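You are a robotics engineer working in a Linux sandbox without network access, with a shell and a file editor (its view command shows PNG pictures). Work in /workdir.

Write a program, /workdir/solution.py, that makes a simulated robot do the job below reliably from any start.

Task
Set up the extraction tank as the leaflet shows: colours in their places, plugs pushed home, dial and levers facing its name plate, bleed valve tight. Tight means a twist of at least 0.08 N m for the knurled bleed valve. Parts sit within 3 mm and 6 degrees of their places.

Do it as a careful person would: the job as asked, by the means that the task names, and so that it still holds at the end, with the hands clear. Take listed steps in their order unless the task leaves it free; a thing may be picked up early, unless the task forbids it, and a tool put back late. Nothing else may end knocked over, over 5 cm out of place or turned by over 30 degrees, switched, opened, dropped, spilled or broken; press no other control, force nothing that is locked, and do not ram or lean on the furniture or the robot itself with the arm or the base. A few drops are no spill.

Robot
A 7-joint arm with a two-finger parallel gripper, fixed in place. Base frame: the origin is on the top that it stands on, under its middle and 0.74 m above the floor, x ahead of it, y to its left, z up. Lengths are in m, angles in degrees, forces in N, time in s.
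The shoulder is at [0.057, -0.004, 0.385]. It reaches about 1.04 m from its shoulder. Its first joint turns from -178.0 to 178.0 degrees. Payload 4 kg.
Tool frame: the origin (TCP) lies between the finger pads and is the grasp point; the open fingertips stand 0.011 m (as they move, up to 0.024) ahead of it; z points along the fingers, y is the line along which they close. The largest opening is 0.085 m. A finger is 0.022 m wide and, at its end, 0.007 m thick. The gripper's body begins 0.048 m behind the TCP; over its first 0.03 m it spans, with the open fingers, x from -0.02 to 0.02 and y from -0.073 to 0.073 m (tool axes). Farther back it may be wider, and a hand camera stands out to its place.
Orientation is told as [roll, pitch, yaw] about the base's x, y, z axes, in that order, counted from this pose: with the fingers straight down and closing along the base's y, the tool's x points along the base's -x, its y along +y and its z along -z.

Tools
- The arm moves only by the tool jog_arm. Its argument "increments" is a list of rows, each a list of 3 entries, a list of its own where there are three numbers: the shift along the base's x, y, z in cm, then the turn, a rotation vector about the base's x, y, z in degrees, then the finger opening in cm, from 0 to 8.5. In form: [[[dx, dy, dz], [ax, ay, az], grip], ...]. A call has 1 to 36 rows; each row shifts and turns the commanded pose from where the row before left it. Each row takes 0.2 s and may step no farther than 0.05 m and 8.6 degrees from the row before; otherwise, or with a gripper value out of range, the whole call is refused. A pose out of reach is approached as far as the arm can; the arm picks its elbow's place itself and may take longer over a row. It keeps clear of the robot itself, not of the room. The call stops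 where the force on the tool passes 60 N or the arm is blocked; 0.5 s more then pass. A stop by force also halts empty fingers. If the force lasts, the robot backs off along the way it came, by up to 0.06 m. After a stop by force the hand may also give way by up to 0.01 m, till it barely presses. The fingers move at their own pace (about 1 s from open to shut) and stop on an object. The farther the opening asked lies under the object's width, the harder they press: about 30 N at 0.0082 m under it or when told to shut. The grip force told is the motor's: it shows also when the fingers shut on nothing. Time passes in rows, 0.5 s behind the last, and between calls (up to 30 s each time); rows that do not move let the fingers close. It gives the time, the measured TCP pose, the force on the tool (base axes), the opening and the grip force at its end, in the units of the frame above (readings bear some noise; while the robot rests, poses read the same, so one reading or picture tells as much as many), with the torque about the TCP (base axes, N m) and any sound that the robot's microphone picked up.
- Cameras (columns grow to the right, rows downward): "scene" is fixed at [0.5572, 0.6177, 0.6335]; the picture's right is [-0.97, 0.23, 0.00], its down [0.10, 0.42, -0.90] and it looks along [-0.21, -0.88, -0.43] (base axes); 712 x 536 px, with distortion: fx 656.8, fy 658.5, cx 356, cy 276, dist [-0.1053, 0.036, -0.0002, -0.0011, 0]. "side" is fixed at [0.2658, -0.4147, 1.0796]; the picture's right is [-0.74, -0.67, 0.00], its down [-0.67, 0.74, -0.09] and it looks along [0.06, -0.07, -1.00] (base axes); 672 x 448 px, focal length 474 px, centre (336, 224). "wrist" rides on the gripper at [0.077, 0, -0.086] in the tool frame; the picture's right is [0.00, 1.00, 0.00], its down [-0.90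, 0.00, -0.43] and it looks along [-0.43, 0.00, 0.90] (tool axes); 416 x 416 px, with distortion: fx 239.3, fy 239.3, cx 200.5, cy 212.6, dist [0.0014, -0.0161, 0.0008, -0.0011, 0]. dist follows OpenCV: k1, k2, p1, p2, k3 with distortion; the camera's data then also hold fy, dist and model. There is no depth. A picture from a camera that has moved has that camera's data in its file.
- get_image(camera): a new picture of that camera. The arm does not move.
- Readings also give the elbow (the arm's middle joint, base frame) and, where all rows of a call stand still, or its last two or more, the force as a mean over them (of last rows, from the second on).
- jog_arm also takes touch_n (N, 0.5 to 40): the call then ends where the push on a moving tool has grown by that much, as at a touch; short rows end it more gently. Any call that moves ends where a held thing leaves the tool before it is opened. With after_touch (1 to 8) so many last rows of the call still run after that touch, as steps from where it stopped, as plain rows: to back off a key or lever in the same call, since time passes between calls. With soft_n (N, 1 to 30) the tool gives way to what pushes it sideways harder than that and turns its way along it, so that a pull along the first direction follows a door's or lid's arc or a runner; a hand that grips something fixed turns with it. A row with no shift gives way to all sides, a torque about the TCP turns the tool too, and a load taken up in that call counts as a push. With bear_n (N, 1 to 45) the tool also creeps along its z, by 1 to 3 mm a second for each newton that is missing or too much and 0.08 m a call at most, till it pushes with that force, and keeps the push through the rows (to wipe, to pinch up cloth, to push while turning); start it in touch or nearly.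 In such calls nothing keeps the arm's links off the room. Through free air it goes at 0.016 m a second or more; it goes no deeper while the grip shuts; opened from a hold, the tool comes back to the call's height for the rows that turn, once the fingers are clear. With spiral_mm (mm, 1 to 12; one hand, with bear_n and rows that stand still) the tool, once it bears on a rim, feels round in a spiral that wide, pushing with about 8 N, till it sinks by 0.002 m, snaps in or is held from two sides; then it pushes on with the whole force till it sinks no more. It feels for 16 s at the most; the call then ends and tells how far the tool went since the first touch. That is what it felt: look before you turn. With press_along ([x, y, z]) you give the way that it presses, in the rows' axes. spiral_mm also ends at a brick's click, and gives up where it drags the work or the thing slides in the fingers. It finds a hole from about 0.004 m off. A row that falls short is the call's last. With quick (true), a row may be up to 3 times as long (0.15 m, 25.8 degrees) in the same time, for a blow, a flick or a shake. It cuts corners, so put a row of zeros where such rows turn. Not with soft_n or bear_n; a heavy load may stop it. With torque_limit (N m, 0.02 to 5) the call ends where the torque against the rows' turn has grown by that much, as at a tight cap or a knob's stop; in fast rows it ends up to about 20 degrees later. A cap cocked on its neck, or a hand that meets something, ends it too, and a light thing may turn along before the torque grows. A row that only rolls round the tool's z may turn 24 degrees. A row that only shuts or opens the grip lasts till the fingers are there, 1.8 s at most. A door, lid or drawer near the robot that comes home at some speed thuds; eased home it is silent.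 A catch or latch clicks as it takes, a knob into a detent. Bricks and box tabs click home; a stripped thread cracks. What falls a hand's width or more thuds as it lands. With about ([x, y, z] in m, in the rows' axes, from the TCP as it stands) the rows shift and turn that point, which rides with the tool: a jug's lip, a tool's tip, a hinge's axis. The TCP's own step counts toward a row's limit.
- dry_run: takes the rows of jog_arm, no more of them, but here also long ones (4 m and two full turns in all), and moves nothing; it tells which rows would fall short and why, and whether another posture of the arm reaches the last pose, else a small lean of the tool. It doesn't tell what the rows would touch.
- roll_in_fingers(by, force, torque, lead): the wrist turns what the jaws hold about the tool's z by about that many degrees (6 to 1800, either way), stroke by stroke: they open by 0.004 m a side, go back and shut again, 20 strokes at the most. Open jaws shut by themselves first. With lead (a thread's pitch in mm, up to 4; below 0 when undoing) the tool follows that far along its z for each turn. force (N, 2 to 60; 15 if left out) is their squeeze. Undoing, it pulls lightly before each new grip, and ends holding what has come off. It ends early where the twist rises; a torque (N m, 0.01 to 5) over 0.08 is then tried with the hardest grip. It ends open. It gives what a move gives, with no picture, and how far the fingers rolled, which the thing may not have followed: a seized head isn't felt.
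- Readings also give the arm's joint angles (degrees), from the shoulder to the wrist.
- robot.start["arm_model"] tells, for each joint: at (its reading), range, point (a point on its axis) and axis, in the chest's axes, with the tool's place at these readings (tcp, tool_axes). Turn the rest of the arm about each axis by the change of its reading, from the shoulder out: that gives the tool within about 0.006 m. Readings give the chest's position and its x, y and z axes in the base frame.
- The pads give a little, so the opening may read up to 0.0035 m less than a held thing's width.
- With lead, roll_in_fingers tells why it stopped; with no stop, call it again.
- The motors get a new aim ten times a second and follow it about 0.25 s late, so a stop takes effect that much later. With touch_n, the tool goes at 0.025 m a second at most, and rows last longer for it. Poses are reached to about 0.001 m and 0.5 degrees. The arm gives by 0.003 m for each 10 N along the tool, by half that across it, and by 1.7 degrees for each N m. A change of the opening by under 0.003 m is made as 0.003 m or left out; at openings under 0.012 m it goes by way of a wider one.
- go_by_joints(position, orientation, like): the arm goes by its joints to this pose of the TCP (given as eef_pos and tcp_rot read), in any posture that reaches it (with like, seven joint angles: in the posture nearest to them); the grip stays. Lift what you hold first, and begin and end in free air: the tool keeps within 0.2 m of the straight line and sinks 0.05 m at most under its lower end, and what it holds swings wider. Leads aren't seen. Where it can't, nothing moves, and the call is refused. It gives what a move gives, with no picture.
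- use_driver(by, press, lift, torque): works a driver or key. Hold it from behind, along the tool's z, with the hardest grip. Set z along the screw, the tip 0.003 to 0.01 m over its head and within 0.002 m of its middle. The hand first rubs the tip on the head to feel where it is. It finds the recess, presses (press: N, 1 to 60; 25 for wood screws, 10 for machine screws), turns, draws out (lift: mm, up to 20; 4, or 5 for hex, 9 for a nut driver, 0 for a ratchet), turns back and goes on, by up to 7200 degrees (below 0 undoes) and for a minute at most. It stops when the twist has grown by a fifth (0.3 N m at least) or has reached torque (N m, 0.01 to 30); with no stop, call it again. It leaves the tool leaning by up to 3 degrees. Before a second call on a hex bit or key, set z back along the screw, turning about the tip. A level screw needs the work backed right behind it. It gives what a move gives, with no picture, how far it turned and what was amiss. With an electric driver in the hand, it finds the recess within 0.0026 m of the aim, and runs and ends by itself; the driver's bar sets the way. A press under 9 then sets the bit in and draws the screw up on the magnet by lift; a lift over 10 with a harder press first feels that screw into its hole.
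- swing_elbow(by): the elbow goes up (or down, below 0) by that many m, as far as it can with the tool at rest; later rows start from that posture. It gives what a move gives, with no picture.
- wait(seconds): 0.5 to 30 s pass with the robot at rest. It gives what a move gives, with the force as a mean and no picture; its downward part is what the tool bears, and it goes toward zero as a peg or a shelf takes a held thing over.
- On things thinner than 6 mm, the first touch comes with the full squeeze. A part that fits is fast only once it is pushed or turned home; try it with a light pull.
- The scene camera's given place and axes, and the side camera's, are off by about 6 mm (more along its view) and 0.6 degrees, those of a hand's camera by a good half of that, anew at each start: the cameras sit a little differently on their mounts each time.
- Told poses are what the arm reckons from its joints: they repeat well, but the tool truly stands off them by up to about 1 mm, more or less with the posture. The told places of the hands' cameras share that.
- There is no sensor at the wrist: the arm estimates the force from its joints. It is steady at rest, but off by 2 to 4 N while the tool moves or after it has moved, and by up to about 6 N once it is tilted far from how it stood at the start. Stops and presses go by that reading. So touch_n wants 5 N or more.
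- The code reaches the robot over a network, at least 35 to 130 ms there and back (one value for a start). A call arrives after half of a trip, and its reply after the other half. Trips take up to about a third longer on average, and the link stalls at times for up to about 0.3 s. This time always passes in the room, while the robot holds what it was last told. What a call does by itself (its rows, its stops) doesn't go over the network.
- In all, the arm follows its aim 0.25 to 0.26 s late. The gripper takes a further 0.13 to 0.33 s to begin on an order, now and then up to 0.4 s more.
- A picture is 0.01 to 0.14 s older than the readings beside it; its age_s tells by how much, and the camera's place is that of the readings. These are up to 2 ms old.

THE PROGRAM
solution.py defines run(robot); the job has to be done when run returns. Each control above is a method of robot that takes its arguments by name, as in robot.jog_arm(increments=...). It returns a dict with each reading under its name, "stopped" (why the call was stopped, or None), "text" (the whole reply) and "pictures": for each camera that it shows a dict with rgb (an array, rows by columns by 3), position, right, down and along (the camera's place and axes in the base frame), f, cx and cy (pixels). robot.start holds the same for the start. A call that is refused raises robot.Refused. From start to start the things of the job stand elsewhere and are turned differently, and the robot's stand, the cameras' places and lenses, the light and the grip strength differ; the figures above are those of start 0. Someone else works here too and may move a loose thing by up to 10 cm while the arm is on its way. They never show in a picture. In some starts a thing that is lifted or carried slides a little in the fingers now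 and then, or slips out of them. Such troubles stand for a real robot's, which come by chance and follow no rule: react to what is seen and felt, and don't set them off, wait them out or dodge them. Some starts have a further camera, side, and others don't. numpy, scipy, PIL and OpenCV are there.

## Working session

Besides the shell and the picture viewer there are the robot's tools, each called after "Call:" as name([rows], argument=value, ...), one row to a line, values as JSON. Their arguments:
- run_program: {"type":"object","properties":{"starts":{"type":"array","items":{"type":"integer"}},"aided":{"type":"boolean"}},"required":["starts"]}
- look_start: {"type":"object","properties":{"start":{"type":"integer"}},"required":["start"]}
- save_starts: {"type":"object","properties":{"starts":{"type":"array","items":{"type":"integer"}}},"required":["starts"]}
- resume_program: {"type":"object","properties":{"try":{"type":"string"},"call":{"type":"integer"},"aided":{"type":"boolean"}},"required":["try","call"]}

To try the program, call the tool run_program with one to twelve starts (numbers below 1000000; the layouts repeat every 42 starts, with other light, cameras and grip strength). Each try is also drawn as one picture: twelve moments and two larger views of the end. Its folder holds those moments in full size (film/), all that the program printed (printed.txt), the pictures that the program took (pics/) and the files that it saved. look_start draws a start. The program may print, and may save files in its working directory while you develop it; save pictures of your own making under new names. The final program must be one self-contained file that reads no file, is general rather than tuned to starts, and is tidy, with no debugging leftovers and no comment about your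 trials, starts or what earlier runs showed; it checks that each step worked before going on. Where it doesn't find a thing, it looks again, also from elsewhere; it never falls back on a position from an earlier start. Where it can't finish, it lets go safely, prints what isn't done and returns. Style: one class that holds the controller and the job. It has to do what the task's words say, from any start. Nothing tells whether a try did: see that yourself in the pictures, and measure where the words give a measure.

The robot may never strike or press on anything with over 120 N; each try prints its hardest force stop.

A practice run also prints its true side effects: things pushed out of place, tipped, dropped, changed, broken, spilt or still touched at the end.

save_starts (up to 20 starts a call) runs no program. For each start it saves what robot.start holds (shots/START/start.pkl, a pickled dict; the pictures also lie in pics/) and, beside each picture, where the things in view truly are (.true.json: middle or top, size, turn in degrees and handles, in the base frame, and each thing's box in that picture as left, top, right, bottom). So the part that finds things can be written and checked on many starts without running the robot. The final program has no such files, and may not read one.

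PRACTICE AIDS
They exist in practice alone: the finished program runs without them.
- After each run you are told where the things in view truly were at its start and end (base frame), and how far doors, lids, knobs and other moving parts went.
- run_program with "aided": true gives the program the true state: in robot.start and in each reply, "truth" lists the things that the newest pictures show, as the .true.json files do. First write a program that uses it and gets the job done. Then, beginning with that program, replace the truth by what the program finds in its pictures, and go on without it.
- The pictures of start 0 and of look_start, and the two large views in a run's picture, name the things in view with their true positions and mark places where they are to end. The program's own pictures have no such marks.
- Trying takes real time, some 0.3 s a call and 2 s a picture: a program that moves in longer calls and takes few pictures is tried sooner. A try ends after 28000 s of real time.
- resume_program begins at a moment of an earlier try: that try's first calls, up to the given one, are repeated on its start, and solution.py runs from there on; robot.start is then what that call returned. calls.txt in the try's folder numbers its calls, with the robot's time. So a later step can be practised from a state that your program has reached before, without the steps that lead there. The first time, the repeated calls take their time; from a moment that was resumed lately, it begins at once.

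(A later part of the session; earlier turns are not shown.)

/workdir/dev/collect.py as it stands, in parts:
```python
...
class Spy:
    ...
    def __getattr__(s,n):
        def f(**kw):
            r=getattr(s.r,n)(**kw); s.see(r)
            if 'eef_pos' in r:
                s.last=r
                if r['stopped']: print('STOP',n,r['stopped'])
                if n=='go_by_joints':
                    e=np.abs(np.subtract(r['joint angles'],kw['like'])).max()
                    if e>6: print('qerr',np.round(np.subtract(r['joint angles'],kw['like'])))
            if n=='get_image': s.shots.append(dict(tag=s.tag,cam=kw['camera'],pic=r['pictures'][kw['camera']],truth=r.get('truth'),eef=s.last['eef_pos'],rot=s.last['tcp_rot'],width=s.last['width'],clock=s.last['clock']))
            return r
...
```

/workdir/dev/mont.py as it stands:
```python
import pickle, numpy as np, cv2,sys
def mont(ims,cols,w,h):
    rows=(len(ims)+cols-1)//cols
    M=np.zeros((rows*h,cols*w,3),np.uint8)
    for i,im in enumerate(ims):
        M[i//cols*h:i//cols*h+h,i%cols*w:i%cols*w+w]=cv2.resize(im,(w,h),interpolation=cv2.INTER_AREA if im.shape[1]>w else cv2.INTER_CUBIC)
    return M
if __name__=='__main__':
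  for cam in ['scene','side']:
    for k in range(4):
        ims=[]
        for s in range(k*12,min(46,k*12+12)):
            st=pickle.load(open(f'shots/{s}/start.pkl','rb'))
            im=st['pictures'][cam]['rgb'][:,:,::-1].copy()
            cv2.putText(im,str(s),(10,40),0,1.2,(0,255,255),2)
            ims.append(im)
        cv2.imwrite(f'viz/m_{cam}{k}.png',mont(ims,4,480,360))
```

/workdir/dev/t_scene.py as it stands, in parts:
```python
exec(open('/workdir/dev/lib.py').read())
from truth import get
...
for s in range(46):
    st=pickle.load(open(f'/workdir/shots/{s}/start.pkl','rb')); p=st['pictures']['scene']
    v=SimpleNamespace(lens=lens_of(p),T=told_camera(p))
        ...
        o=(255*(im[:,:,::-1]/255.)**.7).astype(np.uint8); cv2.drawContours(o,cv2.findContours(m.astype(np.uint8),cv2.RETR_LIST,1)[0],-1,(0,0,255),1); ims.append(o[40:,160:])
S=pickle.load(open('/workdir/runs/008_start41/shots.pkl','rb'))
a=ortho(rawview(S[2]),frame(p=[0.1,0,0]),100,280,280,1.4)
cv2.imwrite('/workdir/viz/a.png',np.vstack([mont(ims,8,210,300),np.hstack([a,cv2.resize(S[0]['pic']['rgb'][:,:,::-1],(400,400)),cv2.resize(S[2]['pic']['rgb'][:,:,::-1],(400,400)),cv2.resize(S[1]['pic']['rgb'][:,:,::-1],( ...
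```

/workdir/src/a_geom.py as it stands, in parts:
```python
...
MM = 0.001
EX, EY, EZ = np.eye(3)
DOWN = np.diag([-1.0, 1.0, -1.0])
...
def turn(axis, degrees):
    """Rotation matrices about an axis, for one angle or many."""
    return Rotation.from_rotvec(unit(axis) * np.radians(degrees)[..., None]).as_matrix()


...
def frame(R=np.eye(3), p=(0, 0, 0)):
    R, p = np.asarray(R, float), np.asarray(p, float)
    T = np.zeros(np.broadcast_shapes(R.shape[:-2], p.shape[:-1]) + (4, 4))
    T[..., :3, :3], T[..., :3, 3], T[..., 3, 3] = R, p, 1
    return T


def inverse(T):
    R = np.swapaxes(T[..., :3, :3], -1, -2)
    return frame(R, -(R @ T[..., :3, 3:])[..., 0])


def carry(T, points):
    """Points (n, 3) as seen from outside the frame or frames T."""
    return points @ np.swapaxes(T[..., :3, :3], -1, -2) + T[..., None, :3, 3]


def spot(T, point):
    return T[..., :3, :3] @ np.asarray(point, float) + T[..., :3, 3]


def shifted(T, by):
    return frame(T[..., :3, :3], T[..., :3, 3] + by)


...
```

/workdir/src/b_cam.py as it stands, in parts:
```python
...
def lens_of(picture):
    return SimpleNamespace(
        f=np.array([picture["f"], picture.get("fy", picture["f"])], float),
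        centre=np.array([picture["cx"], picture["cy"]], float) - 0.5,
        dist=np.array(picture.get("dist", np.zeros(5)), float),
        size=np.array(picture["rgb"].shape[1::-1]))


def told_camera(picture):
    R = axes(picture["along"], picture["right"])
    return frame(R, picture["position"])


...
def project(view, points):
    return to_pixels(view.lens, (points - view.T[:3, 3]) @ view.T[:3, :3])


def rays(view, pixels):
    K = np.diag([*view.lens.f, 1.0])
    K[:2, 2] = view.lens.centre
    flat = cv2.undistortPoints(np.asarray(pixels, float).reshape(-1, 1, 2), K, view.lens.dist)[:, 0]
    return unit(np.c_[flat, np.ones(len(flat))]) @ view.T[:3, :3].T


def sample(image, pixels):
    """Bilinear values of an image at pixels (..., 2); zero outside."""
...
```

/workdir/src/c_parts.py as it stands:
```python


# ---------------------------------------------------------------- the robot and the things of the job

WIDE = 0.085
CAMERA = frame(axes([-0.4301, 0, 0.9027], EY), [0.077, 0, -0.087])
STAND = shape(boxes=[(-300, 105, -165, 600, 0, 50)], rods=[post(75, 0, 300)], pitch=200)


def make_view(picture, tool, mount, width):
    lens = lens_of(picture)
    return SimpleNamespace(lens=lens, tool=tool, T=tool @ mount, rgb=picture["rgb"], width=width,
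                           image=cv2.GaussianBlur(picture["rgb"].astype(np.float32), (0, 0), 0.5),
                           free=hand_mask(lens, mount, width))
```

Call:
run_program(starts=[2,7,9,12,16,23,24,29,30,33], aided=true)

```text
start 2: the program ran to its end; ended at 187 s after 93 calls; force stops 0; side effects: none; picture: runs/010_start2/film.png
truly, at the start (base frame, m): extraction tank middle [0.585, 0.349, 0.036], turned 91.0 degrees; white tube rack middle [0.831, 0.437, 0.021], turned -178.0 degrees; teal tank lid middle [0.814, 0.29, 0.021], turned 1.0 degrees; red collection tube middle [0.374, 0.209, 0.025], turned -39.0 degrees; yellow collection tube middle [0.214, 0.207, 0.025], turned -128.0 degrees; blue collection tube middle [0.306, 0.225, 0.025], turned -5.0 degrees; vacuum gauge middle [0.373, 0.486, 0.014], turned -117.0 degrees; knurled bleed valve middle [0.28, 0.44, 0.024], turned 180.0 degrees; white stopcock middle [0.37, 0.374, 0.029], turned 0.0 degrees; red sorbent cartridge middle [0.278, 0.297, 0.046], turned -52.0 degrees; white stopcock middle [0.261, 0.491, 0.006], turned -153.0 degrees; yellow sorbent cartridge middle [0.37, 0.327, 0.047], turned 180.0 degrees; white stopcock middle [0.22, 0.286, 0.008], turned -137.0 degrees; blue sorbent cartridge middle [0.202, 0.409, 0.01], turned -155.0 degrees; leaflet middle [0.501, -0.037, 0.133], turned 165.0 degrees
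truly, at the end (base frame, m): extraction tank middle [0.585, 0.349, 0.036], turned 91.0 degrees; white tube rack middle [0.831, 0.437, 0.021], turned -178.0 degrees; teal tank lid middle [0.814, 0.29, 0.021], turned 1.0 degrees; red collection tube middle [0.374, 0.209, 0.025], turned -39.0 degrees; yellow collection tube middle [0.214, 0.207, 0.025], turned -128.0 degrees; blue collection tube middle [0.306, 0.225, 0.025], turned -5.0 degrees; vacuum gauge middle [0.373, 0.486, 0.014], turned -117.0 degrees; knurled bleed valve middle [0.28, 0.44, 0.024], turned 180.0 degrees; white stopcock middle [0.37, 0.374, 0.029], turned 0.0 degrees; red sorbent cartridge middle [0.278, 0.297, 0.046], turned -52.0 degrees; white stopcock middle [0.261, 0.491, 0.006], turned -153.0 degrees; yellow sorbent cartridge middle [0.37, 0.327, 0.047], turned 180.0 degrees; white stopcock middle [0.22, 0.286, 0.008], turned -137.0 degrees; blue sorbent cartridge middle [0.202, 0.409, 0.01], turned -155.0 degrees; lid board middle [0.776, 0.335, 0.003], turned -173.0 degrees; manifold y valve middle [1.129, 0.218, 0.045], turned 0.0 degrees

start 7: the program ran to its end; ended at 167 s after 89 calls; force stops 0; side effects: none; picture: runs/010_start7/film.png
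truly, at the start (base frame, m): extraction tank middle [0.691, -0.154, 0.036], turned -63.0 degrees; white tube rack middle [0.828, -0.338, 0.021], turned 138.0 degrees; teal tank lid middle [0.744, -0.461, 0.021], turned -47.0 degrees; red collection tube middle [0.343, -0.015, 0.009], turned -137.0 degrees; yellow collection tube middle [0.339, -0.121, 0.025], turned 64.0 degrees; blue collection tube middle [0.388, -0.142, 0.025], turned -128.0 degrees; vacuum gauge middle [0.496, 0.126, 0.012], turned -11.0 degrees; knurled bleed valve middle [0.509, 0.043, 0.024], turned 135.0 degrees; white stopcock middle [0.415, -0.173, 0.008], turned -161.0 degrees; red sorbent cartridge middle [0.632, 0.039, 0.01], turned -154.0 degrees; white stopcock middle [0.491, -0.032, 0.029], turned -45.0 degrees; yellow sorbent cartridge middle [0.416, 0.064, 0.01], turned -5.0 degrees; white stopcock middle [0.322, -0.061, 0.006], turned -113.0 degrees; blue sorbent cartridge middle [0.358, 0.035, 0.01], turned 99.0 degrees; cartridge board middle [0.477, -0.046, 0.012], turned 135.0 degrees; leaflet middle [0.3, -0.382, 0.133], turned 136.0 degrees
truly, at the end (base frame, m): extraction tank middle [0.691, -0.154, 0.036], turned -63.0 degrees; white tube rack middle [0.828, -0.338, 0.021], turned 138.0 degrees; teal tank lid middle [0.744, -0.461, 0.021], turned -47.0 degrees; red collection tube middle [0.343, -0.015, 0.009], turned -137.0 degrees; yellow collection tube middle [0.339, -0.121, 0.025], turned 64.0 degrees; blue collection tube middle [0.388, -0.142, 0.025], turned -128.0 degrees; vacuum gauge middle [0.496, 0.126, 0.012], turned -11.0 degrees; knurled bleed valve middle [0.509, 0.043, 0.024], turned 135.0 degrees; white stopcock middle [0.415, -0.173, 0.008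], turned -161.0 degrees; red sorbent cartridge middle [0.632, 0.039, 0.01], turned -154.0 degrees; white stopcock middle [0.491, -0.032, 0.029], turned -45.0 degrees; yellow sorbent cartridge middle [0.416, 0.064, 0.01], turned -5.0 degrees; white stopcock middle [0.322, -0.061, 0.006], turned -113.0 degrees; blue sorbent cartridge middle [0.358, 0.035, 0.01], turned 99.0 degrees; lid board middle [0.784, -0.386, 0.003], turned 138.0 degrees; manifold y valve middle [0.953, -0.714, 0.045], turned -45.0 degrees

start 9: the program ran to its end; ended at 161 s after 87 calls; force stops 0; side effects: none; picture: runs/010_start9/film.png
truly, at the start (base frame, m): extraction tank middle [0.59, 0.363, 0.036], turned -113.0 degrees; white tube rack middle [0.91, 0.401, 0.021], turned 4.0 degrees; teal tank lid middle [0.848, 0.223, 0.021], turned 168.0 degrees; red collection tube middle [0.262, 0.406, 0.025], turned 10.0 degrees; yellow collection tube middle [0.263, 0.445, 0.025], turned -84.0 degrees; blue collection tube middle [0.287, 0.266, 0.031], turned 86.0 degrees; vacuum gauge middle [0.41, 0.39, 0.043], turned -180.0 degrees; knurled bleed valve middle [0.33, 0.39, 0.024], turned -180.0 degrees; white stopcock middle [0.266, 0.359, 0.006], turned 21.0 degrees; red sorbent cartridge middle [0.258, 0.295, 0.01], turned -123.0 degrees; white stopcock middle [0.401, 0.429, 0.008], turned 98.0 degrees; yellow sorbent cartridge middle [0.256, 0.229, 0.01], turned 34.0 degrees; white stopcock middle [0.256, 0.172, 0.006], turned -164.0 degrees; blue sorbent cartridge middle [0.421, 0.148, 0.01], turned -94.0 degrees
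truly, at the end (base frame, m): extraction tank middle [0.59, 0.363, 0.036], turned -113.0 degrees; white tube rack middle [0.91, 0.401, 0.021], turned 4.0 degrees; teal tank lid middle [0.848, 0.223, 0.021], turned 168.0 degrees; red collection tube middle [0.262, 0.406, 0.025], turned 10.0 degrees; yellow collection tube middle [0.263, 0.445, 0.025], turned -84.0 degrees; blue collection tube middle [0.287, 0.266, 0.031], turned 86.0 degrees; vacuum gauge middle [0.41, 0.39, 0.043], turned -180.0 degrees; knurled bleed valve middle [0.33, 0.39, 0.024], turned -180.0 degrees; white stopcock middle [0.266, 0.359, 0.006], turned 21.0 degrees; red sorbent cartridge middle [0.258, 0.295, 0.01], turned -123.0 degrees; white stopcock middle [0.401, 0.429, 0.008], turned 98.0 degrees; yellow sorbent cartridge middle [0.256, 0.229, 0.01], turned 34.0 degrees; white stopcock middle [0.256, 0.172, 0.006], turned -164.0 degrees; blue sorbent cartridge middle [0.421, 0.148, 0.01], turned -94.0 degrees; lid board middle [0.838, 0.307, 0.003], turned -174.0 degrees; manifold y valve middle [1.179, 0.168, 0.045], turned 0.0 degrees
STOP jog_arm stopped in row 2: the arm was blocked (arm near the robot's body); the commanded pose is now the measured one

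start 12: the program ran to its end; ended at 174 s after 93 calls; force stops 0; side effects: none; picture: runs/010_start12/film.png
truly, at the start (base frame, m): extraction tank middle [0.62, -0.236, 0.036], turned -8.0 degrees; white tube rack middle [0.843, -0.349, 0.021], turned 131.0 degrees; teal tank lid middle [0.752, -0.428, 0.021], turned 131.0 degrees; red collection tube middle [0.276, -0.129, 0.009], turned -55.0 degrees; yellow collection tube middle [0.272, -0.11, 0.025], turned 24.0 degrees; blue collection tube middle [0.417, -0.177, 0.031], turned 135.0 degrees; vacuum gauge middle [0.36, -0.084, 0.041], turned 156.0 degrees; knurled bleed valve middle [0.474, 0.007, 0.024], turned 135.0 degrees; white stopcock middle [0.373, -0.008, 0.006], turned 139.0 degrees; red sorbent cartridge middle [0.376, -0.224, 0.012], turned 175.0 degrees; white stopcock middle [0.434, 0.056, 0.006], turned 155.0 degrees; yellow sorbent cartridge middle [0.458, -0.136, 0.047], turned 135.0 degrees; white stopcock middle [0.468, 0.087, 0.006], turned -52.0 degrees; blue sorbent cartridge middle [0.321, -0.183, 0.01], turned -151.0 degrees; cartridge board middle [0.442, -0.081, 0.012], turned 135.0 degrees
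truly, at the end (base frame, m): extraction tank middle [0.62, -0.236, 0.036], turned -8.0 degrees; white tube rack middle [0.843, -0.349, 0.021], turned 131.0 degrees; teal tank lid middle [0.752, -0.428, 0.021], turned 131.0 degrees; red collection tube middle [0.276, -0.129, 0.009], turned -55.0 degrees; yellow collection tube middle [0.272, -0.11, 0.025], turned 24.0 degrees; blue collection tube middle [0.417, -0.177, 0.031], turned 135.0 degrees; vacuum gauge middle [0.36, -0.084, 0.041], turned 156.0 degrees; knurled bleed valve middle [0.474, 0.007, 0.024], turned 135.0 degrees; white stopcock middle [0.373, -0.008, 0.006], turned 139.0 degrees; red sorbent cartridge middle [0.376, -0.224, 0.012], turned 175.0 degrees; white stopcock middle [0.434, 0.056, 0.006], turned 155.0 degrees; yellow sorbent cartridge middle [0.458, -0.136, 0.047], turned 135.0 degrees; white stopcock middle [0.468, 0.087, 0.006], turned -52.0 degrees; blue sorbent cartridge middle [0.321, -0.183, 0.01], turned -151.0 degrees; lid board middle [0.794, -0.392, 0.003], turned 131.0 degrees; cartridge board middle [0.442, -0.081, 0.012], turned 135.0 degrees

start 16: the program ran to its end; ended at 158 s after 88 calls; force stops 0; side effects: none; picture: runs/010_start16/film.png
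truly, at the start (base frame, m): extraction tank middle [0.532, -0.238, 0.036], turned 58.0 degrees; white tube rack middle [0.819, -0.379, 0.021], turned 124.0 degrees; teal tank lid middle [0.756, -0.513, 0.021], turned -57.0 degrees; red collection tube middle [0.277, -0.098, 0.025], turned 3.0 degrees; yellow collection tube middle [0.337, -0.158, 0.025], turned -132.0 degrees; blue collection tube middle [0.362, -0.216, 0.009], turned 132.0 degrees; vacuum gauge middle [0.53, -0.049, 0.043], turned 135.0 degrees; knurled bleed valve middle [0.474, 0.007, 0.024], turned 135.0 degrees; white stopcock middle [0.395, 0.019, 0.006], turned -51.0 degrees; red sorbent cartridge middle [0.295, -0.069, 0.01], turned 175.0 degrees; white stopcock middle [0.413, 0.05, 0.006], turned 84.0 degrees; yellow sorbent cartridge middle [0.331, -0.02, 0.01], turned 139.0 degrees; white stopcock middle [0.42, -0.032, 0.029], turned -45.0 degrees; blue sorbent cartridge middle [0.345, -0.107, 0.042], turned 97.0 degrees; cartridge board middle [0.442, -0.081, 0.012], turned 135.0 degrees; leaflet middle [0.257, -0.444, 0.133], turned 144.0 degrees
truly, at the end (base frame, m): extraction tank middle [0.532, -0.238, 0.036], turned 58.0 degrees; white tube rack middle [0.819, -0.379, 0.021], turned 124.0 degrees; teal tank lid middle [0.756, -0.513, 0.021], turned -57.0 degrees; red collection tube middle [0.277, -0.098, 0.025], turned 3.0 degrees; yellow collection tube middle [0.337, -0.158, 0.025], turned -132.0 degrees; blue collection tube middle [0.362, -0.216, 0.009], turned 132.0 degrees; vacuum gauge middle [0.53, -0.049, 0.043], turned 135.0 degrees; knurled bleed valve middle [0.474, 0.007, 0.024], turned 135.0 degrees; white stopcock middle [0.395, 0.019, 0.006], turned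 -51.0 degrees; red sorbent cartridge middle [0.295, -0.069, 0.01], turned 175.0 degrees; white stopcock middle [0.413, 0.05, 0.006], turned 84.0 degrees; yellow sorbent cartridge middle [0.331, -0.02, 0.01], turned 139.0 degrees; white stopcock middle [0.42, -0.032, 0.029], turned -45.0 degrees; blue sorbent cartridge middle [0.345, -0.107, 0.042], turned 97.0 degrees; lid board middle [0.765, -0.415, 0.003], turned 124.0 degrees; cartridge board middle [0.442, -0.081, 0.012], turned 135.0 degrees

start 23: the program ran to its end; ended at 169 s after 88 calls; force stops 0; side effects: none; picture: runs/010_start23/film.png
truly, at the start (base frame, m): extraction tank middle [0.519, -0.218, 0.036], turned 91.0 degrees; white tube rack middle [0.821, -0.378, 0.021], turned -15.0 degrees; teal tank lid middle [0.696, -0.468, 0.021], turned -55.0 degrees; red collection tube middle [0.302, 0.003, 0.025], turned 58.0 degrees; yellow collection tube middle [0.248, -0.052, 0.025], turned 14.0 degrees; blue collection tube middle [0.382, -0.141, 0.031], turned 135.0 degrees; vacuum gauge middle [0.363, 0.048, 0.014], turned -66.0 degrees; knurled bleed valve middle [0.438, 0.043, 0.024], turned 135.0 degrees; white stopcock middle [0.517, 0.034, 0.007], turned 92.0 degrees; red sorbent cartridge middle [0.247, -0.13, 0.01], turned 104.0 degrees; white stopcock middle [0.42, -0.032, 0.029], turned -45.0 degrees; yellow sorbent cartridge middle [0.357, -0.203, 0.01], turned -138.0 degrees; white stopcock middle [0.389, 0.088, 0.006], turned 45.0 degrees; blue sorbent cartridge middle [0.333, -0.146, 0.036], turned 144.0 degrees; leaflet middle [0.337, -0.432, 0.133], turned 136.0 degrees; cartridge board middle [0.407, -0.046, 0.012], turned 135.0 degrees
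truly, at the end (base frame, m): extraction tank middle [0.512, -0.272, 0.036], turned 91.0 degrees; white tube rack middle [0.821, -0.378, 0.021], turned -15.0 degrees; teal tank lid middle [0.696, -0.468, 0.021], turned -55.0 degrees; red collection tube middle [0.302, 0.003, 0.025], turned 58.0 degrees; yellow collection tube middle [0.248, -0.052, 0.025], turned 14.0 degrees; blue collection tube middle [0.382, -0.141, 0.031], turned 135.0 degrees; vacuum gauge middle [0.363, 0.048, 0.014], turned -66.0 degrees; knurled bleed valve middle [0.438, 0.043, 0.024], turned 135.0 degrees; white stopcock middle [0.517, 0.034, 0.007], turned 92.0 degrees; red sorbent cartridge middle [0.247, -0.13, 0.01], turned 104.0 degrees; white stopcock middle [0.42, -0.032, 0.029], turned -45.0 degrees; yellow sorbent cartridge middle [0.357, -0.203, 0.01], turned -138.0 degrees; white stopcock middle [0.389, 0.088, 0.006], turned 45.0 degrees; blue sorbent cartridge middle [0.333, -0.146, 0.036], turned 144.0 degrees; lid board middle [0.736, -0.359, 0.003], turned 136.0 degrees; manifold y valve middle [0.882, -0.714, 0.045], turned -45.0 degrees
red sorbent cartridge FAIL

start 24: the program ran to its end; ended at 174 s after 95 calls; force stops 0; side effects: none; picture: runs/010_start24/film.png
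truly, at the start (base frame, m): extraction tank middle [0.581, -0.255, 0.036], turned 59.0 degrees; white tube rack middle [0.843, -0.374, 0.021], turned -21.0 degrees; teal tank lid middle [0.745, -0.479, 0.021], turned 145.0 degrees; red collection tube middle [0.31, -0.05, 0.009], turned -139.0 degrees; yellow collection tube middle [0.347, -0.015, 0.009], turned 45.0 degrees; blue collection tube middle [0.384, -0.228, 0.009], turned -43.0 degrees; vacuum gauge middle [0.535, -0.015, 0.04], turned 71.0 degrees; knurled bleed valve middle [0.474, 0.007, 0.024], turned 135.0 degrees; white stopcock middle [0.442, 0.059, 0.006], turned 135.0 degrees; red sorbent cartridge middle [0.422, -0.101, 0.047], turned 125.0 degrees; white stopcock middle [0.391, 0.011, 0.006], turned 126.0 degrees; yellow sorbent cartridge middle [0.267, -0.161, 0.01], turned 17.0 degrees; white stopcock middle [0.359, -0.181, 0.008], turned -176.0 degrees; blue sorbent cartridge middle [0.238, -0.087, 0.01], turned -41.0 degrees; leaflet middle [0.274, -0.463, 0.133], turned 127.0 degrees; cartridge board middle [0.442, -0.081, 0.012], turned 135.0 degrees
truly, at the end (base frame, m): extraction tank middle [0.581, -0.255, 0.036], turned 59.0 degrees; white tube rack middle [0.843, -0.374, 0.021], turned -21.0 degrees; teal tank lid middle [0.745, -0.479, 0.021], turned 145.0 degrees; red collection tube middle [0.31, -0.05, 0.009], turned -139.0 degrees; yellow collection tube middle [0.347, -0.015, 0.009], turned 45.0 degrees; blue collection tube middle [0.384, -0.228, 0.009], turned -43.0 degrees; vacuum gauge middle [0.535, -0.015, 0.04], turned 71.0 degrees; knurled bleed valve middle [0.474, 0.007, 0.024], turned 135.0 degrees; white stopcock middle [0.442, 0.059, 0.006], turned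 135.0 degrees; red sorbent cartridge middle [0.422, -0.101, 0.047], turned 125.0 degrees; white stopcock middle [0.391, 0.011, 0.006], turned 126.0 degrees; yellow sorbent cartridge middle [0.267, -0.161, 0.01], turned 17.0 degrees; white stopcock middle [0.359, -0.181, 0.008], turned -176.0 degrees; blue sorbent cartridge middle [0.238, -0.087, 0.01], turned -41.0 degrees; lid board middle [0.777, -0.434, 0.003], turned 145.0 degrees; manifold y valve middle [0.918, -0.75, 0.045], turned -45.0 degrees

start 29: the program ran to its end; ended at 150 s after 78 calls; force stops 0; side effects: none; picture: runs/010_start29/film.png
truly, at the start (base frame, m): extraction tank middle [0.667, -0.169, 0.036], turned -135.0 degrees; white tube rack middle [0.919, -0.349, 0.021], turned -83.0 degrees; teal tank lid middle [0.764, -0.41, 0.021], turned 135.0 degrees; red collection tube middle [0.326, -0.04, 0.009], turned -132.0 degrees; yellow collection tube middle [0.494, 0.123, 0.025], turned -50.0 degrees; blue collection tube middle [0.405, 0.041, 0.009], turned -135.0 degrees; vacuum gauge middle [0.409, -0.11, 0.037], turned 120.0 degrees; knurled bleed valve middle [0.509, 0.042, 0.024], turned 135.0 degrees; white stopcock middle [0.526, -0.068, 0.029], turned -45.0 degrees; red sorbent cartridge middle [0.362, -0.008, 0.01], turned 99.0 degrees; white stopcock middle [0.436, 0.058, 0.006], turned 148.0 degrees; yellow sorbent cartridge middle [0.349, -0.143, 0.01], turned -171.0 degrees; white stopcock middle [0.467, 0.084, 0.007], turned 145.0 degrees; blue sorbent cartridge middle [0.458, -0.066, 0.047], turned 135.0 degrees; cartridge board middle [0.477, -0.046, 0.012], turned 135.0 degrees
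truly, at the end (base frame, m): extraction tank middle [0.667, -0.169, 0.036], turned -135.0 degrees; white tube rack middle [0.919, -0.349, 0.021], turned -83.0 degrees; teal tank lid middle [0.764, -0.41, 0.021], turned 135.0 degrees; red collection tube middle [0.326, -0.04, 0.009], turned -132.0 degrees; yellow collection tube middle [0.494, 0.123, 0.025], turned -50.0 degrees; blue collection tube middle [0.405, 0.041, 0.009], turned -135.0 degrees; vacuum gauge middle [0.409, -0.11, 0.037], turned 120.0 degrees; knurled bleed valve middle [0.509, 0.042, 0.024], turned 135.0 degrees; white stopcock middle [0.526, -0.068, 0.029], turned -45.0 degrees; red sorbent cartridge middle [0.362, -0.008, 0.01], turned 99.0 degrees; white stopcock middle [0.436, 0.058, 0.006], turned 148.0 degrees; yellow sorbent cartridge middle [0.349, -0.143, 0.01], turned -171.0 degrees; white stopcock middle [0.467, 0.084, 0.007], turned 145.0 degrees; blue sorbent cartridge middle [0.458, -0.066, 0.047], turned 135.0 degrees; lid board middle [0.803, -0.371, 0.003], turned 135.0 degrees; manifold y valve middle [0.953, -0.715, 0.045], turned -45.0 degrees
yellow sorbent cartridge FAIL

start 30: the program ran to its end; ended at 164 s after 88 calls; force stops 0; side effects: none; picture: runs/010_start30/film.png
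truly, at the start (base frame, m): extraction tank middle [0.62, 0.262, 0.036], turned 97.0 degrees; white tube rack middle [0.897, 0.353, 0.021], turned -15.0 degrees; teal tank lid middle [0.847, 0.217, 0.021], turned 8.0 degrees; red collection tube middle [0.362, 0.154, 0.025], turned -86.0 degrees; yellow collection tube middle [0.27, 0.157, 0.025], turned 0.0 degrees; blue collection tube middle [0.431, 0.165, 0.025], turned -26.0 degrees; vacuum gauge middle [0.29, 0.324, 0.04], turned -126.0 degrees; knurled bleed valve middle [0.33, 0.39, 0.024], turned 180.0 degrees; white stopcock middle [0.26, 0.447, 0.006], turned 96.0 degrees; red sorbent cartridge middle [0.245, 0.283, 0.01], turned 172.0 degrees; white stopcock middle [0.267, 0.375, 0.006], turned -87.0 degrees; yellow sorbent cartridge middle [0.42, 0.277, 0.047], turned 180.0 degrees; white stopcock middle [0.27, 0.198, 0.006], turned 6.0 degrees; blue sorbent cartridge middle [0.291, 0.438, 0.013], turned 136.0 degrees; cartridge board middle [0.37, 0.305, 0.012], turned -180.0 degrees; leaflet middle [0.572, -0.027, 0.133], turned -168.0 degrees
truly, at the end (base frame, m): extraction tank middle [0.62, 0.262, 0.036], turned 97.0 degrees; white tube rack middle [0.897, 0.353, 0.021], turned -15.0 degrees; teal tank lid middle [0.847, 0.217, 0.021], turned 8.0 degrees; red collection tube middle [0.362, 0.154, 0.025], turned -86.0 degrees; yellow collection tube middle [0.27, 0.157, 0.025], turned 0.0 degrees; blue collection tube middle [0.431, 0.165, 0.025], turned -26.0 degrees; vacuum gauge middle [0.29, 0.324, 0.04], turned -126.0 degrees; knurled bleed valve middle [0.33, 0.39, 0.024], turned 180.0 degrees; white stopcock middle [0.26, 0.447, 0.006], turned 96.0 degrees; red sorbent cartridge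 middle [0.245, 0.283, 0.01], turned 172.0 degrees; white stopcock middle [0.267, 0.375, 0.006], turned -87.0 degrees; yellow sorbent cartridge middle [0.42, 0.277, 0.047], turned 180.0 degrees; white stopcock middle [0.27, 0.198, 0.006], turned 6.0 degrees; blue sorbent cartridge middle [0.291, 0.438, 0.013], turned 136.0 degrees; lid board middle [0.83, 0.305, 0.003], turned 180.0 degrees; manifold y valve middle [1.179, 0.168, 0.045], turned 0.0 degrees

start 33: the program ran to its end; ended at 198 s after 93 calls; force stops 0; side effects: none; picture: runs/010_start33/film.png
truly, at the start (base frame, m): extraction tank middle [0.241, -0.586, 0.036], turned -167.0 degrees; white tube rack middle [0.27, -0.78, 0.021], turned 90.0 degrees; teal tank lid middle [0.101, -0.829, 0.021], turned 98.0 degrees; red collection tube middle [0.081, -0.206, 0.009], turned 5.0 degrees; yellow collection tube middle [0.226, -0.21, 0.009], turned 180.0 degrees; blue collection tube middle [0.12, -0.37, 0.031], turned 90.0 degrees; vacuum gauge middle [0.29, -0.36, 0.043], turned 90.0 degrees; knurled bleed valve middle [0.29, -0.28, 0.024], turned 90.0 degrees; white stopcock middle [0.224, -0.37, 0.029], turned -90.0 degrees; red sorbent cartridge middle [0.129, -0.226, 0.014], turned -8.0 degrees; white stopcock middle [0.066, -0.285, 0.006], turned -30.0 degrees; yellow sorbent cartridge middle [0.069, -0.373, 0.01], turned -174.0 degrees; white stopcock middle [0.272, -0.21, 0.006], turned 61.0 degrees; blue sorbent cartridge middle [0.337, -0.367, 0.01], turned 5.0 degrees; cartridge board middle [0.205, -0.32, 0.012], turned 90.0 degrees; lid board middle [0.205, -0.78, 0.003], turned 90.0 degrees
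truly, at the end (base frame, m): extraction tank middle [0.241, -0.586, 0.036], turned -167.0 degrees; white tube rack middle [0.27, -0.78, 0.021], turned 90.0 degrees; teal tank lid middle [0.101, -0.829, 0.021], turned 98.0 degrees; red collection tube middle [0.081, -0.206, 0.009], turned 5.0 degrees; yellow collection tube middle [0.226, -0.21, 0.009], turned 180.0 degrees; blue collection tube middle [0.12, -0.37, 0.031], turned 90.0 degrees; vacuum gauge middle [0.29, -0.36, 0.043], turned 90.0 degrees; knurled bleed valve middle [0.29, -0.28, 0.024], turned 90.0 degrees; white stopcock middle [0.224, -0.37, 0.029], turned -90.0 degrees; red sorbent cartridge middle [0.129, -0.226, 0.014], turned -8.0 degrees; white stopcock middle [0.066, -0.285, 0.006], turned -30.0 degrees; yellow sorbent cartridge middle [0.069, -0.373, 0.01], turned -174.0 degrees; white stopcock middle [0.272, -0.21, 0.006], turned 61.0 degrees; blue sorbent cartridge middle [0.337, -0.367, 0.01], turned 5.0 degrees; lid board middle [0.205, -0.78, 0.003], turned 90.0 degrees; cartridge board middle [0.205, -0.32, 0.012], turned 90.0 degrees
red collection tube FAIL
qerr [ 1.  0.  2. -0.  7.  1. -7.]
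```

```bash
ls /workdir/runs
```

```text
002_start1
005_start13
006_start20
007_start21
008_start41
009_start0
009_start22
010_start12
010_start16
010_start2
010_start23
010_start24
010_start29
010_start30
010_start33
010_start7
010_start9
```

```bash
cd /workdir; cat runs/010_start9/calls.txt | head -5 | cut -c1-300; python3 - <<'E'
exec(open('/workdir/dev/lib.py').read())
st=pickle.load(open('/workdir/shots/9/start.pkl','rb')); print(st['eef_pos'],st['tcp_rot'],st['joint angles'])
for s in range(0,42,3):
    st=pickle.load(open(f'/workdir/shots/{s}/start.pkl','rb')); print(s,st['eef_pos'],st['joint angles'])
ims=[]
for r in sorted(glob.glob('runs/009*')+glob.glob('runs/010*')):
    S=pickle.load(open(r+'/shots.pkl','rb'))
    for i in (0,1,3):
        o=S[i]['pic']['rgb'][:,:,::-1].copy(); cv2.putText(o,r[14:]+':%d'%i,(3,25),0,.8,(0,0,255),2); ims.append(o)
cv2.imwrite('viz/a.png',mont(ims,9,220,220))
E
```

```text
1 0.8 s jog_arm
2 4.8 s go_by_joints
3 4.9 s get_image
4 7.8 s go_by_joints
5 7.9 s get_image
[0.0679, 0.4548, 0.3513] [0.0, -0.1, 0.1] [85.2, 22.7, -5.4, 88.3, 2.4, 69.0, 89.1]
0 [0.4541, -0.3265, 0.2656] [-34.7, 34.6, 8.4, 85.3, -5.5, 60.5, -135.7]
3 [0.5465, -0.1564, 0.3084] [7.1, 36.2, 43.2, 82.5, -25.3, 71.2, -141.2]
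6 [0.3289, -0.4358, 0.321] [-48.9, 31.6, 15.8, 80.2, -8.8, 69.4, -114.3]
9 [0.0679, 0.4548, 0.3513] [85.2, 22.7, -5.4, 88.3, 2.4, 69.0, 89.1]
12 [0.5278, 0.1354, 0.2599] [-8.7, 38.8, -41.1, 90.0, 27.9, 61.8, 140.4]
15 [0.5407, -0.0557, 0.3557] [23.3, 31.4, 49.7, 83.3, -24.1, 76.4, -152.1]
18 [0.355, -0.2952, 0.3614] [-42.6, 17.2, 3.5, 94.4, -1.1, 68.4, -133.6]
21 [0.4488, 0.3053, 0.3435] [27.7, 29.2, -16.5, 80.8, 8.4, 71.2, 135.0]
24 [0.2405, -0.3871, 0.2621] [-61.4, 25.2, 5.3, 103.0, -2.9, 52.0, -111.8]
27 [0.1544, 0.521, 0.2648] [74.0, 37.4, -9.5, 80.8, 6.5, 62.3, 95.5]
30 [0.5451, 0.2855, 0.2902] [18.2, 42.0, -23.8, 70.1, 16.6, 71.2, 138.1]
33 [0.215, -0.4994, 0.2901] [-68.2, 34.3, 7.8, 80.8, -4.9, 65.1, -103.2]
36 [0.4786, 0.2573, 0.3575] [19.1, 28.6, -20.0, 79.6, 9.8, 73.5, 140.4]
39 [0.5213, 0.0332, 0.3626] [-35.0, 41.2, -72.7, 84.2, 39.4, 83.0, 141.9]
```

View /workdir/viz/a.png

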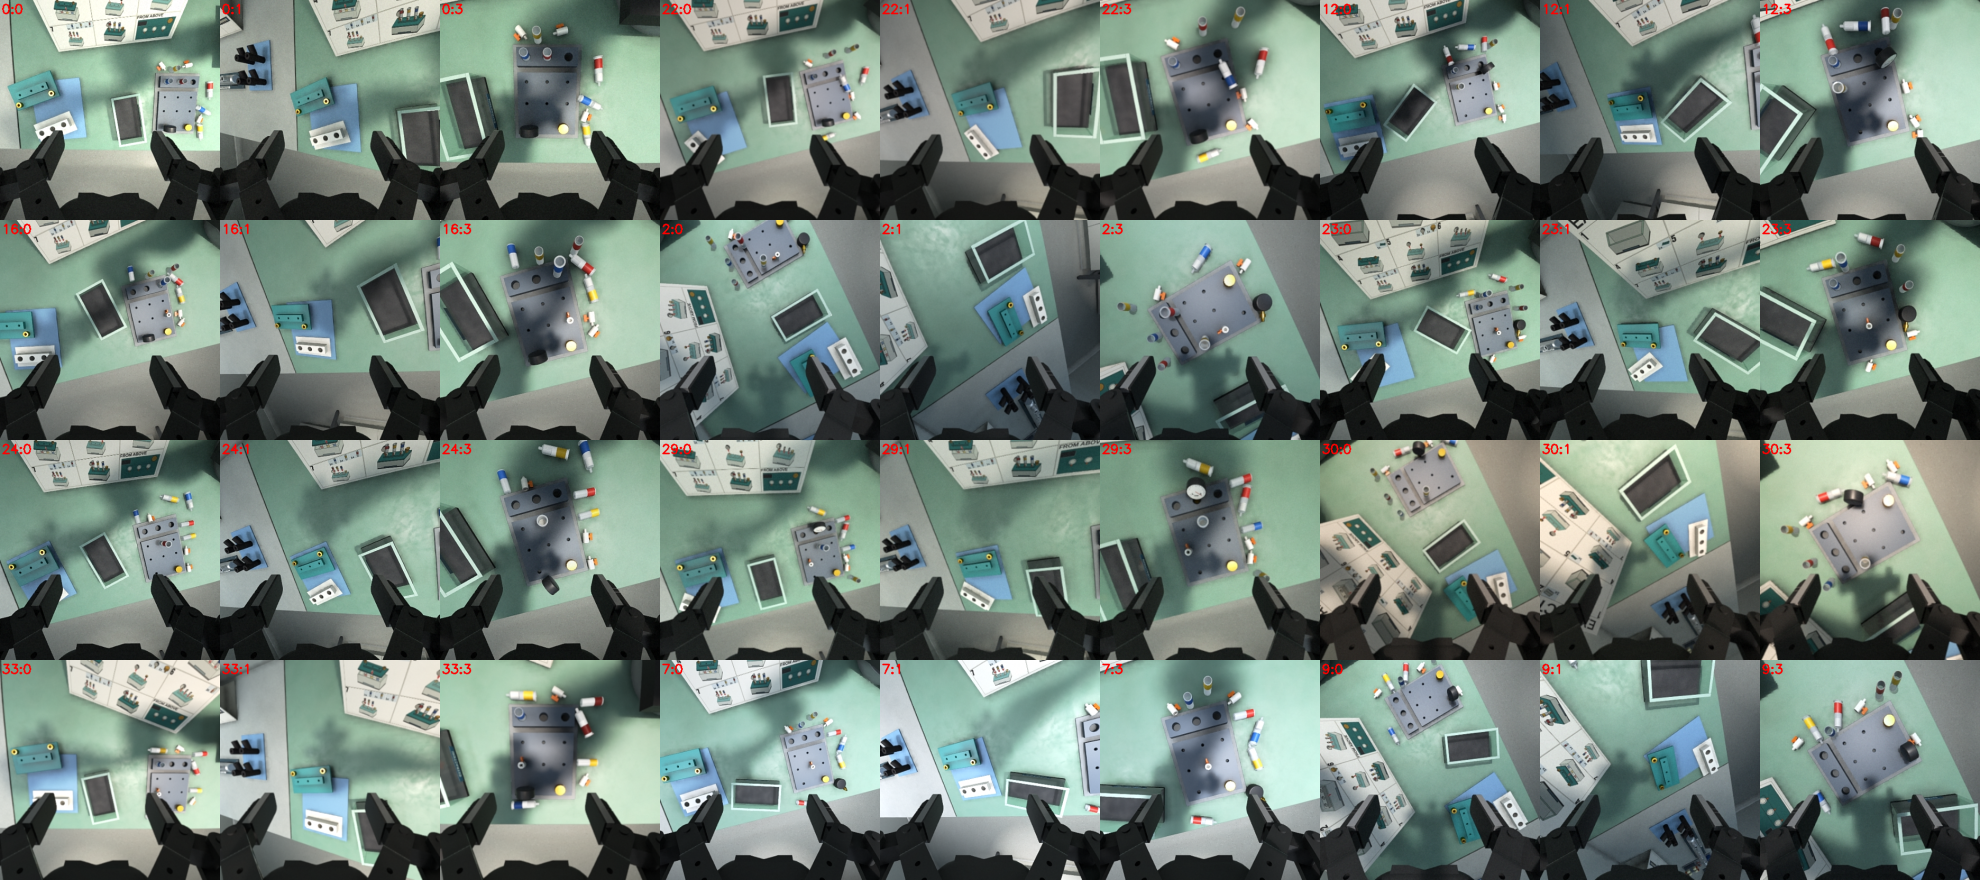

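```bash
cd /workdir; ls runs/010_start9/film | head -30; python3 - <<'E'
exec(open('/workdir/dev/lib.py').read())
ims=[]
for s in (9,27,2):
    st=pickle.load(open(f'/workdir/shots/{s}/start.pkl','rb'))
    print(s,st['pictures']['scene']['position'],st['pictures'].get('side',{}).get('position'))
    for c in ('scene','side','wrist'):
        ims.append(st['pictures'][c]['rgb'][:,:,::-1] if c in st['pictures'] else np.zeros((9,9,3),np.uint8))
cv2.imwrite('viz/a.png',mont(ims,3,520,390))
E
```

```text
00_0s.png
01_15s.png
02_28s.png
03_41s.png
04_55s.png
05_69s.png
06_83s.png
07_97s.png
08_111s.png
09_130s.png
10_145s.png
11_161s.png
9 [-0.3113  0.6902  0.4594] [0.5222 0.5093 1.1216]
27 [1.2287 0.8798 0.4796] [0.4147 0.4719 1.0755]
2 [0.1011 1.0341 0.4875] [0.609  0.4973 1.0461]
```

View /workdir/viz/a.png

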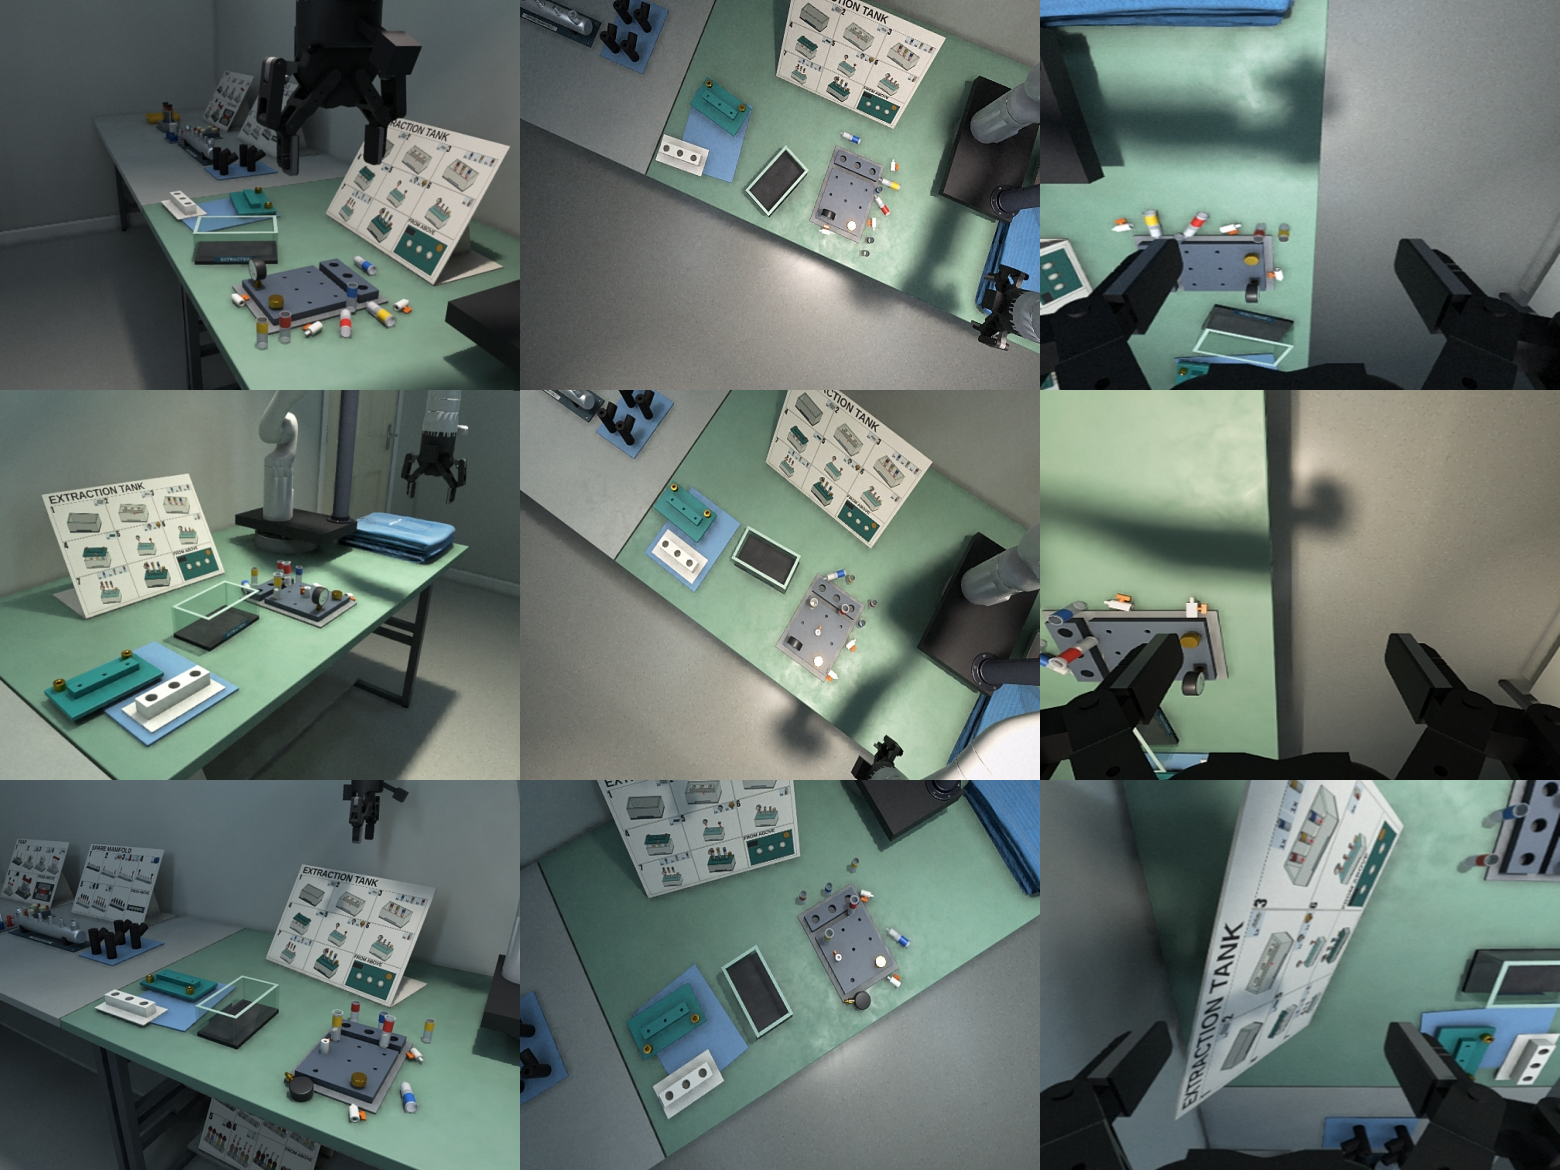

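```bash
cd /workdir; python3 - <<'E'
exec(open('/workdir/dev/lib.py').read())
st=pickle.load(open(f'/workdir/shots/27/start.pkl','rb'))
V=[SimpleNamespace(lens=lens_of(st['pictures'][c]),T=told_camera(st['pictures'][c])) for c in ('scene','side')]
def tri(a,b):
    A=np.zeros((3,3));y=np.zeros(3)
    for v,p in zip(V,(a,b)):
        d=rays(v,[np.array(p)*v.lens.size/[520,390]])[0]; M=np.eye(3)-np.outer(d,d); A+=M; y+=M@v.T[:3,3]
    x=np.linalg.solve(A,y); return x,[project(v,x[None])[0]/v.lens.size*[520,390] for v in V]
print(tri((236,126),(455,144))); print(tri((327,146),(397,258))); print(tri((340,130),(470,285)))
print(st.keys())
E
```

```text
(array([ 0.1394, -0.1106,  0.1161]), [array([237.7291, 126.4957]), array([454.8991, 141.6274])])
(array([0.1369, 0.2307, 0.1126]), [array([326.9534, 145.9941]), array([396.9994, 258.0574])])
(array([-0.0489,  0.1746,  0.1136]), [array([342.3743, 130.1955]), array([469.9188, 281.6426])])
dict_keys(['stopped', 'text', 'clock', 'eef_pos', 'tcp_rot', 'wrist_force', 'wrist_torque', 'width', 'grip_force', 'joint angles', 'elbow', 'chest position', 'chest axes', 'pictures', 'arm_model'])
```

```bash
cd /workdir; sed -i 's/^STAND = .*/STAND = shape(boxes=[(-200, 143, -118, 235, 0, 118)], rods=[post(60, 0, 290), post(30, 0, 1200, -50, 175)], pitch=200)/' src/c_parts.py
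cat >> dev/lib.py <<'E'
RUNS=sorted(glob.glob('/workdir/runs/009*')+glob.glob('/workdir/runs/010*'),key=lambda r:int(r.split('start')[1]))
def load(r):
    S=[s for s in pickle.load(open(r+'/shots.pkl','rb')) if s['cam']=='wrist']
    tools=[frame(Rotation.from_euler('xyz',s['rot'],degrees=True).as_matrix()@DOWN,s['eef']) for s in S]
    off=np.median([told_camera(s['pic'])[:3,3]-spot(t,CAMERA[:3,3]) for s,t in zip(S,tools)],0)
    V=[]
    for s in S:
        v=make_view(s['pic'],shifted(told_camera(s['pic']),-off)@inverse(CAMERA),CAMERA,s['width']); v.tag=s['tag']; v.truth=s['truth']; V.append(v)
    return V
def truth_of(V):
    out={}
    for v in V:
        for t in v.truth or []:
            k=t['name']
            if k=='white stopcock':
                k=next((n for n,o in out.items() if 'stopcock' in n and np.linalg.norm(np.subtract(o['centre'],t['centre']))<0.008),'white stopcock %d'%sum('white stopcock' in n for n in out))
            out.setdefault(k,t)
    return out
E
cat > /tmp/t.py <<'E'
exec(open('/workdir/dev/lib.py').read())
acc=np.zeros((500,500)); col=np.zeros((500,500,3)); acc2=np.zeros((400,400)); col2=np.zeros((400,400,3))
for r in RUNS:
    V=load(r); T=truth_of(V)
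    def uv(im):
        f=np.log(im.astype(float)+4); return np.stack([f[...,0]-f[...,1],f[...,2]-f[...,1]],-1)
    tabs=[]
    for v in V[:8]:
        c=uv(v.image)[(v.free>0)&(v.image.max(2)<245)&(v.image.max(2)>30)]
        g=-c.sum(1); sel=c[(g>np.percentile(g,60))&(g<np.percentile(g,90))]; tabs.append(np.median(sel,0))
    tab=np.median(tabs,0)
    b=T['cartridge board']; P=carry(frame(turn(EZ,b['yaw']),[*b['centre'][:2],0]),np.array([[x,y,20] for x in(-25,25) for y in(-55,0)])*MM)
    sl=np.median([uv(sample(v.image,project(v,P))) for v in V[3:8]],(0,1))
    print(r[-8:],tab,np.std(tabs,0),'slate-tab',sl-tab)
    for v in V[3:]:
        c=uv(v.image)-tab+[-0.22,-0.17]; m=(v.free>0)&(v.image.max(2)>25)
        i=np.clip(((c[m]+[1.5,2.5])*125).astype(int),0,499); np.add.at(acc,(i[:,1],i[:,0]),1); np.add.at(col,(i[:,1],i[:,0]),v.image[m])
        i=np.clip(((c[m]+[.5,.5])*400).astype(int),0,399); np.add.at(acc2,(i[:,1],i[:,0]),1); np.add.at(col2,(i[:,1],i[:,0]),v.image[m])
def draw(acc,col,k,o,st):
    a=np.log1p(acc); a=(a/a.max()*255).astype(np.uint8); A=cv2.applyColorMap(a,cv2.COLORMAP_TURBO); C=(col/np.maximum(acc,1)[...,None])[:,:,::-1].astype(np.uint8)
    out=[]
    for im in (A,C):
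        im=im.copy()
        for g in np.arange(-2.5,2.6,st):
            for ax in (0,1):
                p=int(round((g+o[ax])*k))
                if 0<=p<len(im):
                    if ax==0: im[::4,p]=255; cv2.putText(im,'%.1f'%g,(p,12),0,.4,(255,255,255))
                    else: im[p,::4]=255; cv2.putText(im,'%.1f'%g,(0,p),0,.4,(255,255,255))
        out.append(cv2.resize(im,(600,600)))
    return np.hstack(out)
cv2.imwrite('/workdir/viz/a.png',np.vstack([draw(acc,col,125,(1.5,2.5),.5),draw(acc2,col2,400,(.5,.5),.1)]))
E
python3 /tmp/t.py
```

```text
9_start0 [-0.2277 -0.1626] [0.0057 0.0099] slate-tab [0.1324 0.214 ]
0_start2 [-0.2426 -0.1006] [0.0043 0.006 ] slate-tab [0.144 0.21 ]
0_start7 [-0.2324 -0.0677] [0.0087 0.0026] slate-tab [0.114  0.2099]
0_start9 [-0.2366 -0.0979] [0.0051 0.005 ] slate-tab [0.1396 0.2117]
_start12 [-0.2176 -0.1213] [0.0118 0.0051] slate-tab [0.1294 0.2231]
_start16 [-0.2144 -0.136 ] [0.011  0.0045] slate-tab [0.1272 0.2122]
_start22 [-0.1897 -0.1329] [0.0098 0.0056] slate-tab [0.1489 0.2129]
_start23 [-0.2299 -0.1552] [0.0092 0.0143] slate-tab [0.1421 0.223 ]
_start24 [-0.2402 -0.1296] [0.0107 0.0082] slate-tab [0.1344 0.2171]
_start29 [-0.2378 -0.1559] [0.0026 0.0073] slate-tab [0.1362 0.2219]
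_start30 [-0.1246 -0.1723] [0.0065 0.0026] slate-tab [0.1231 0.1901]
_start33 [-0.1873 -0.1274] [0.0169 0.0069] slate-tab [0.1346 0.1944]
```

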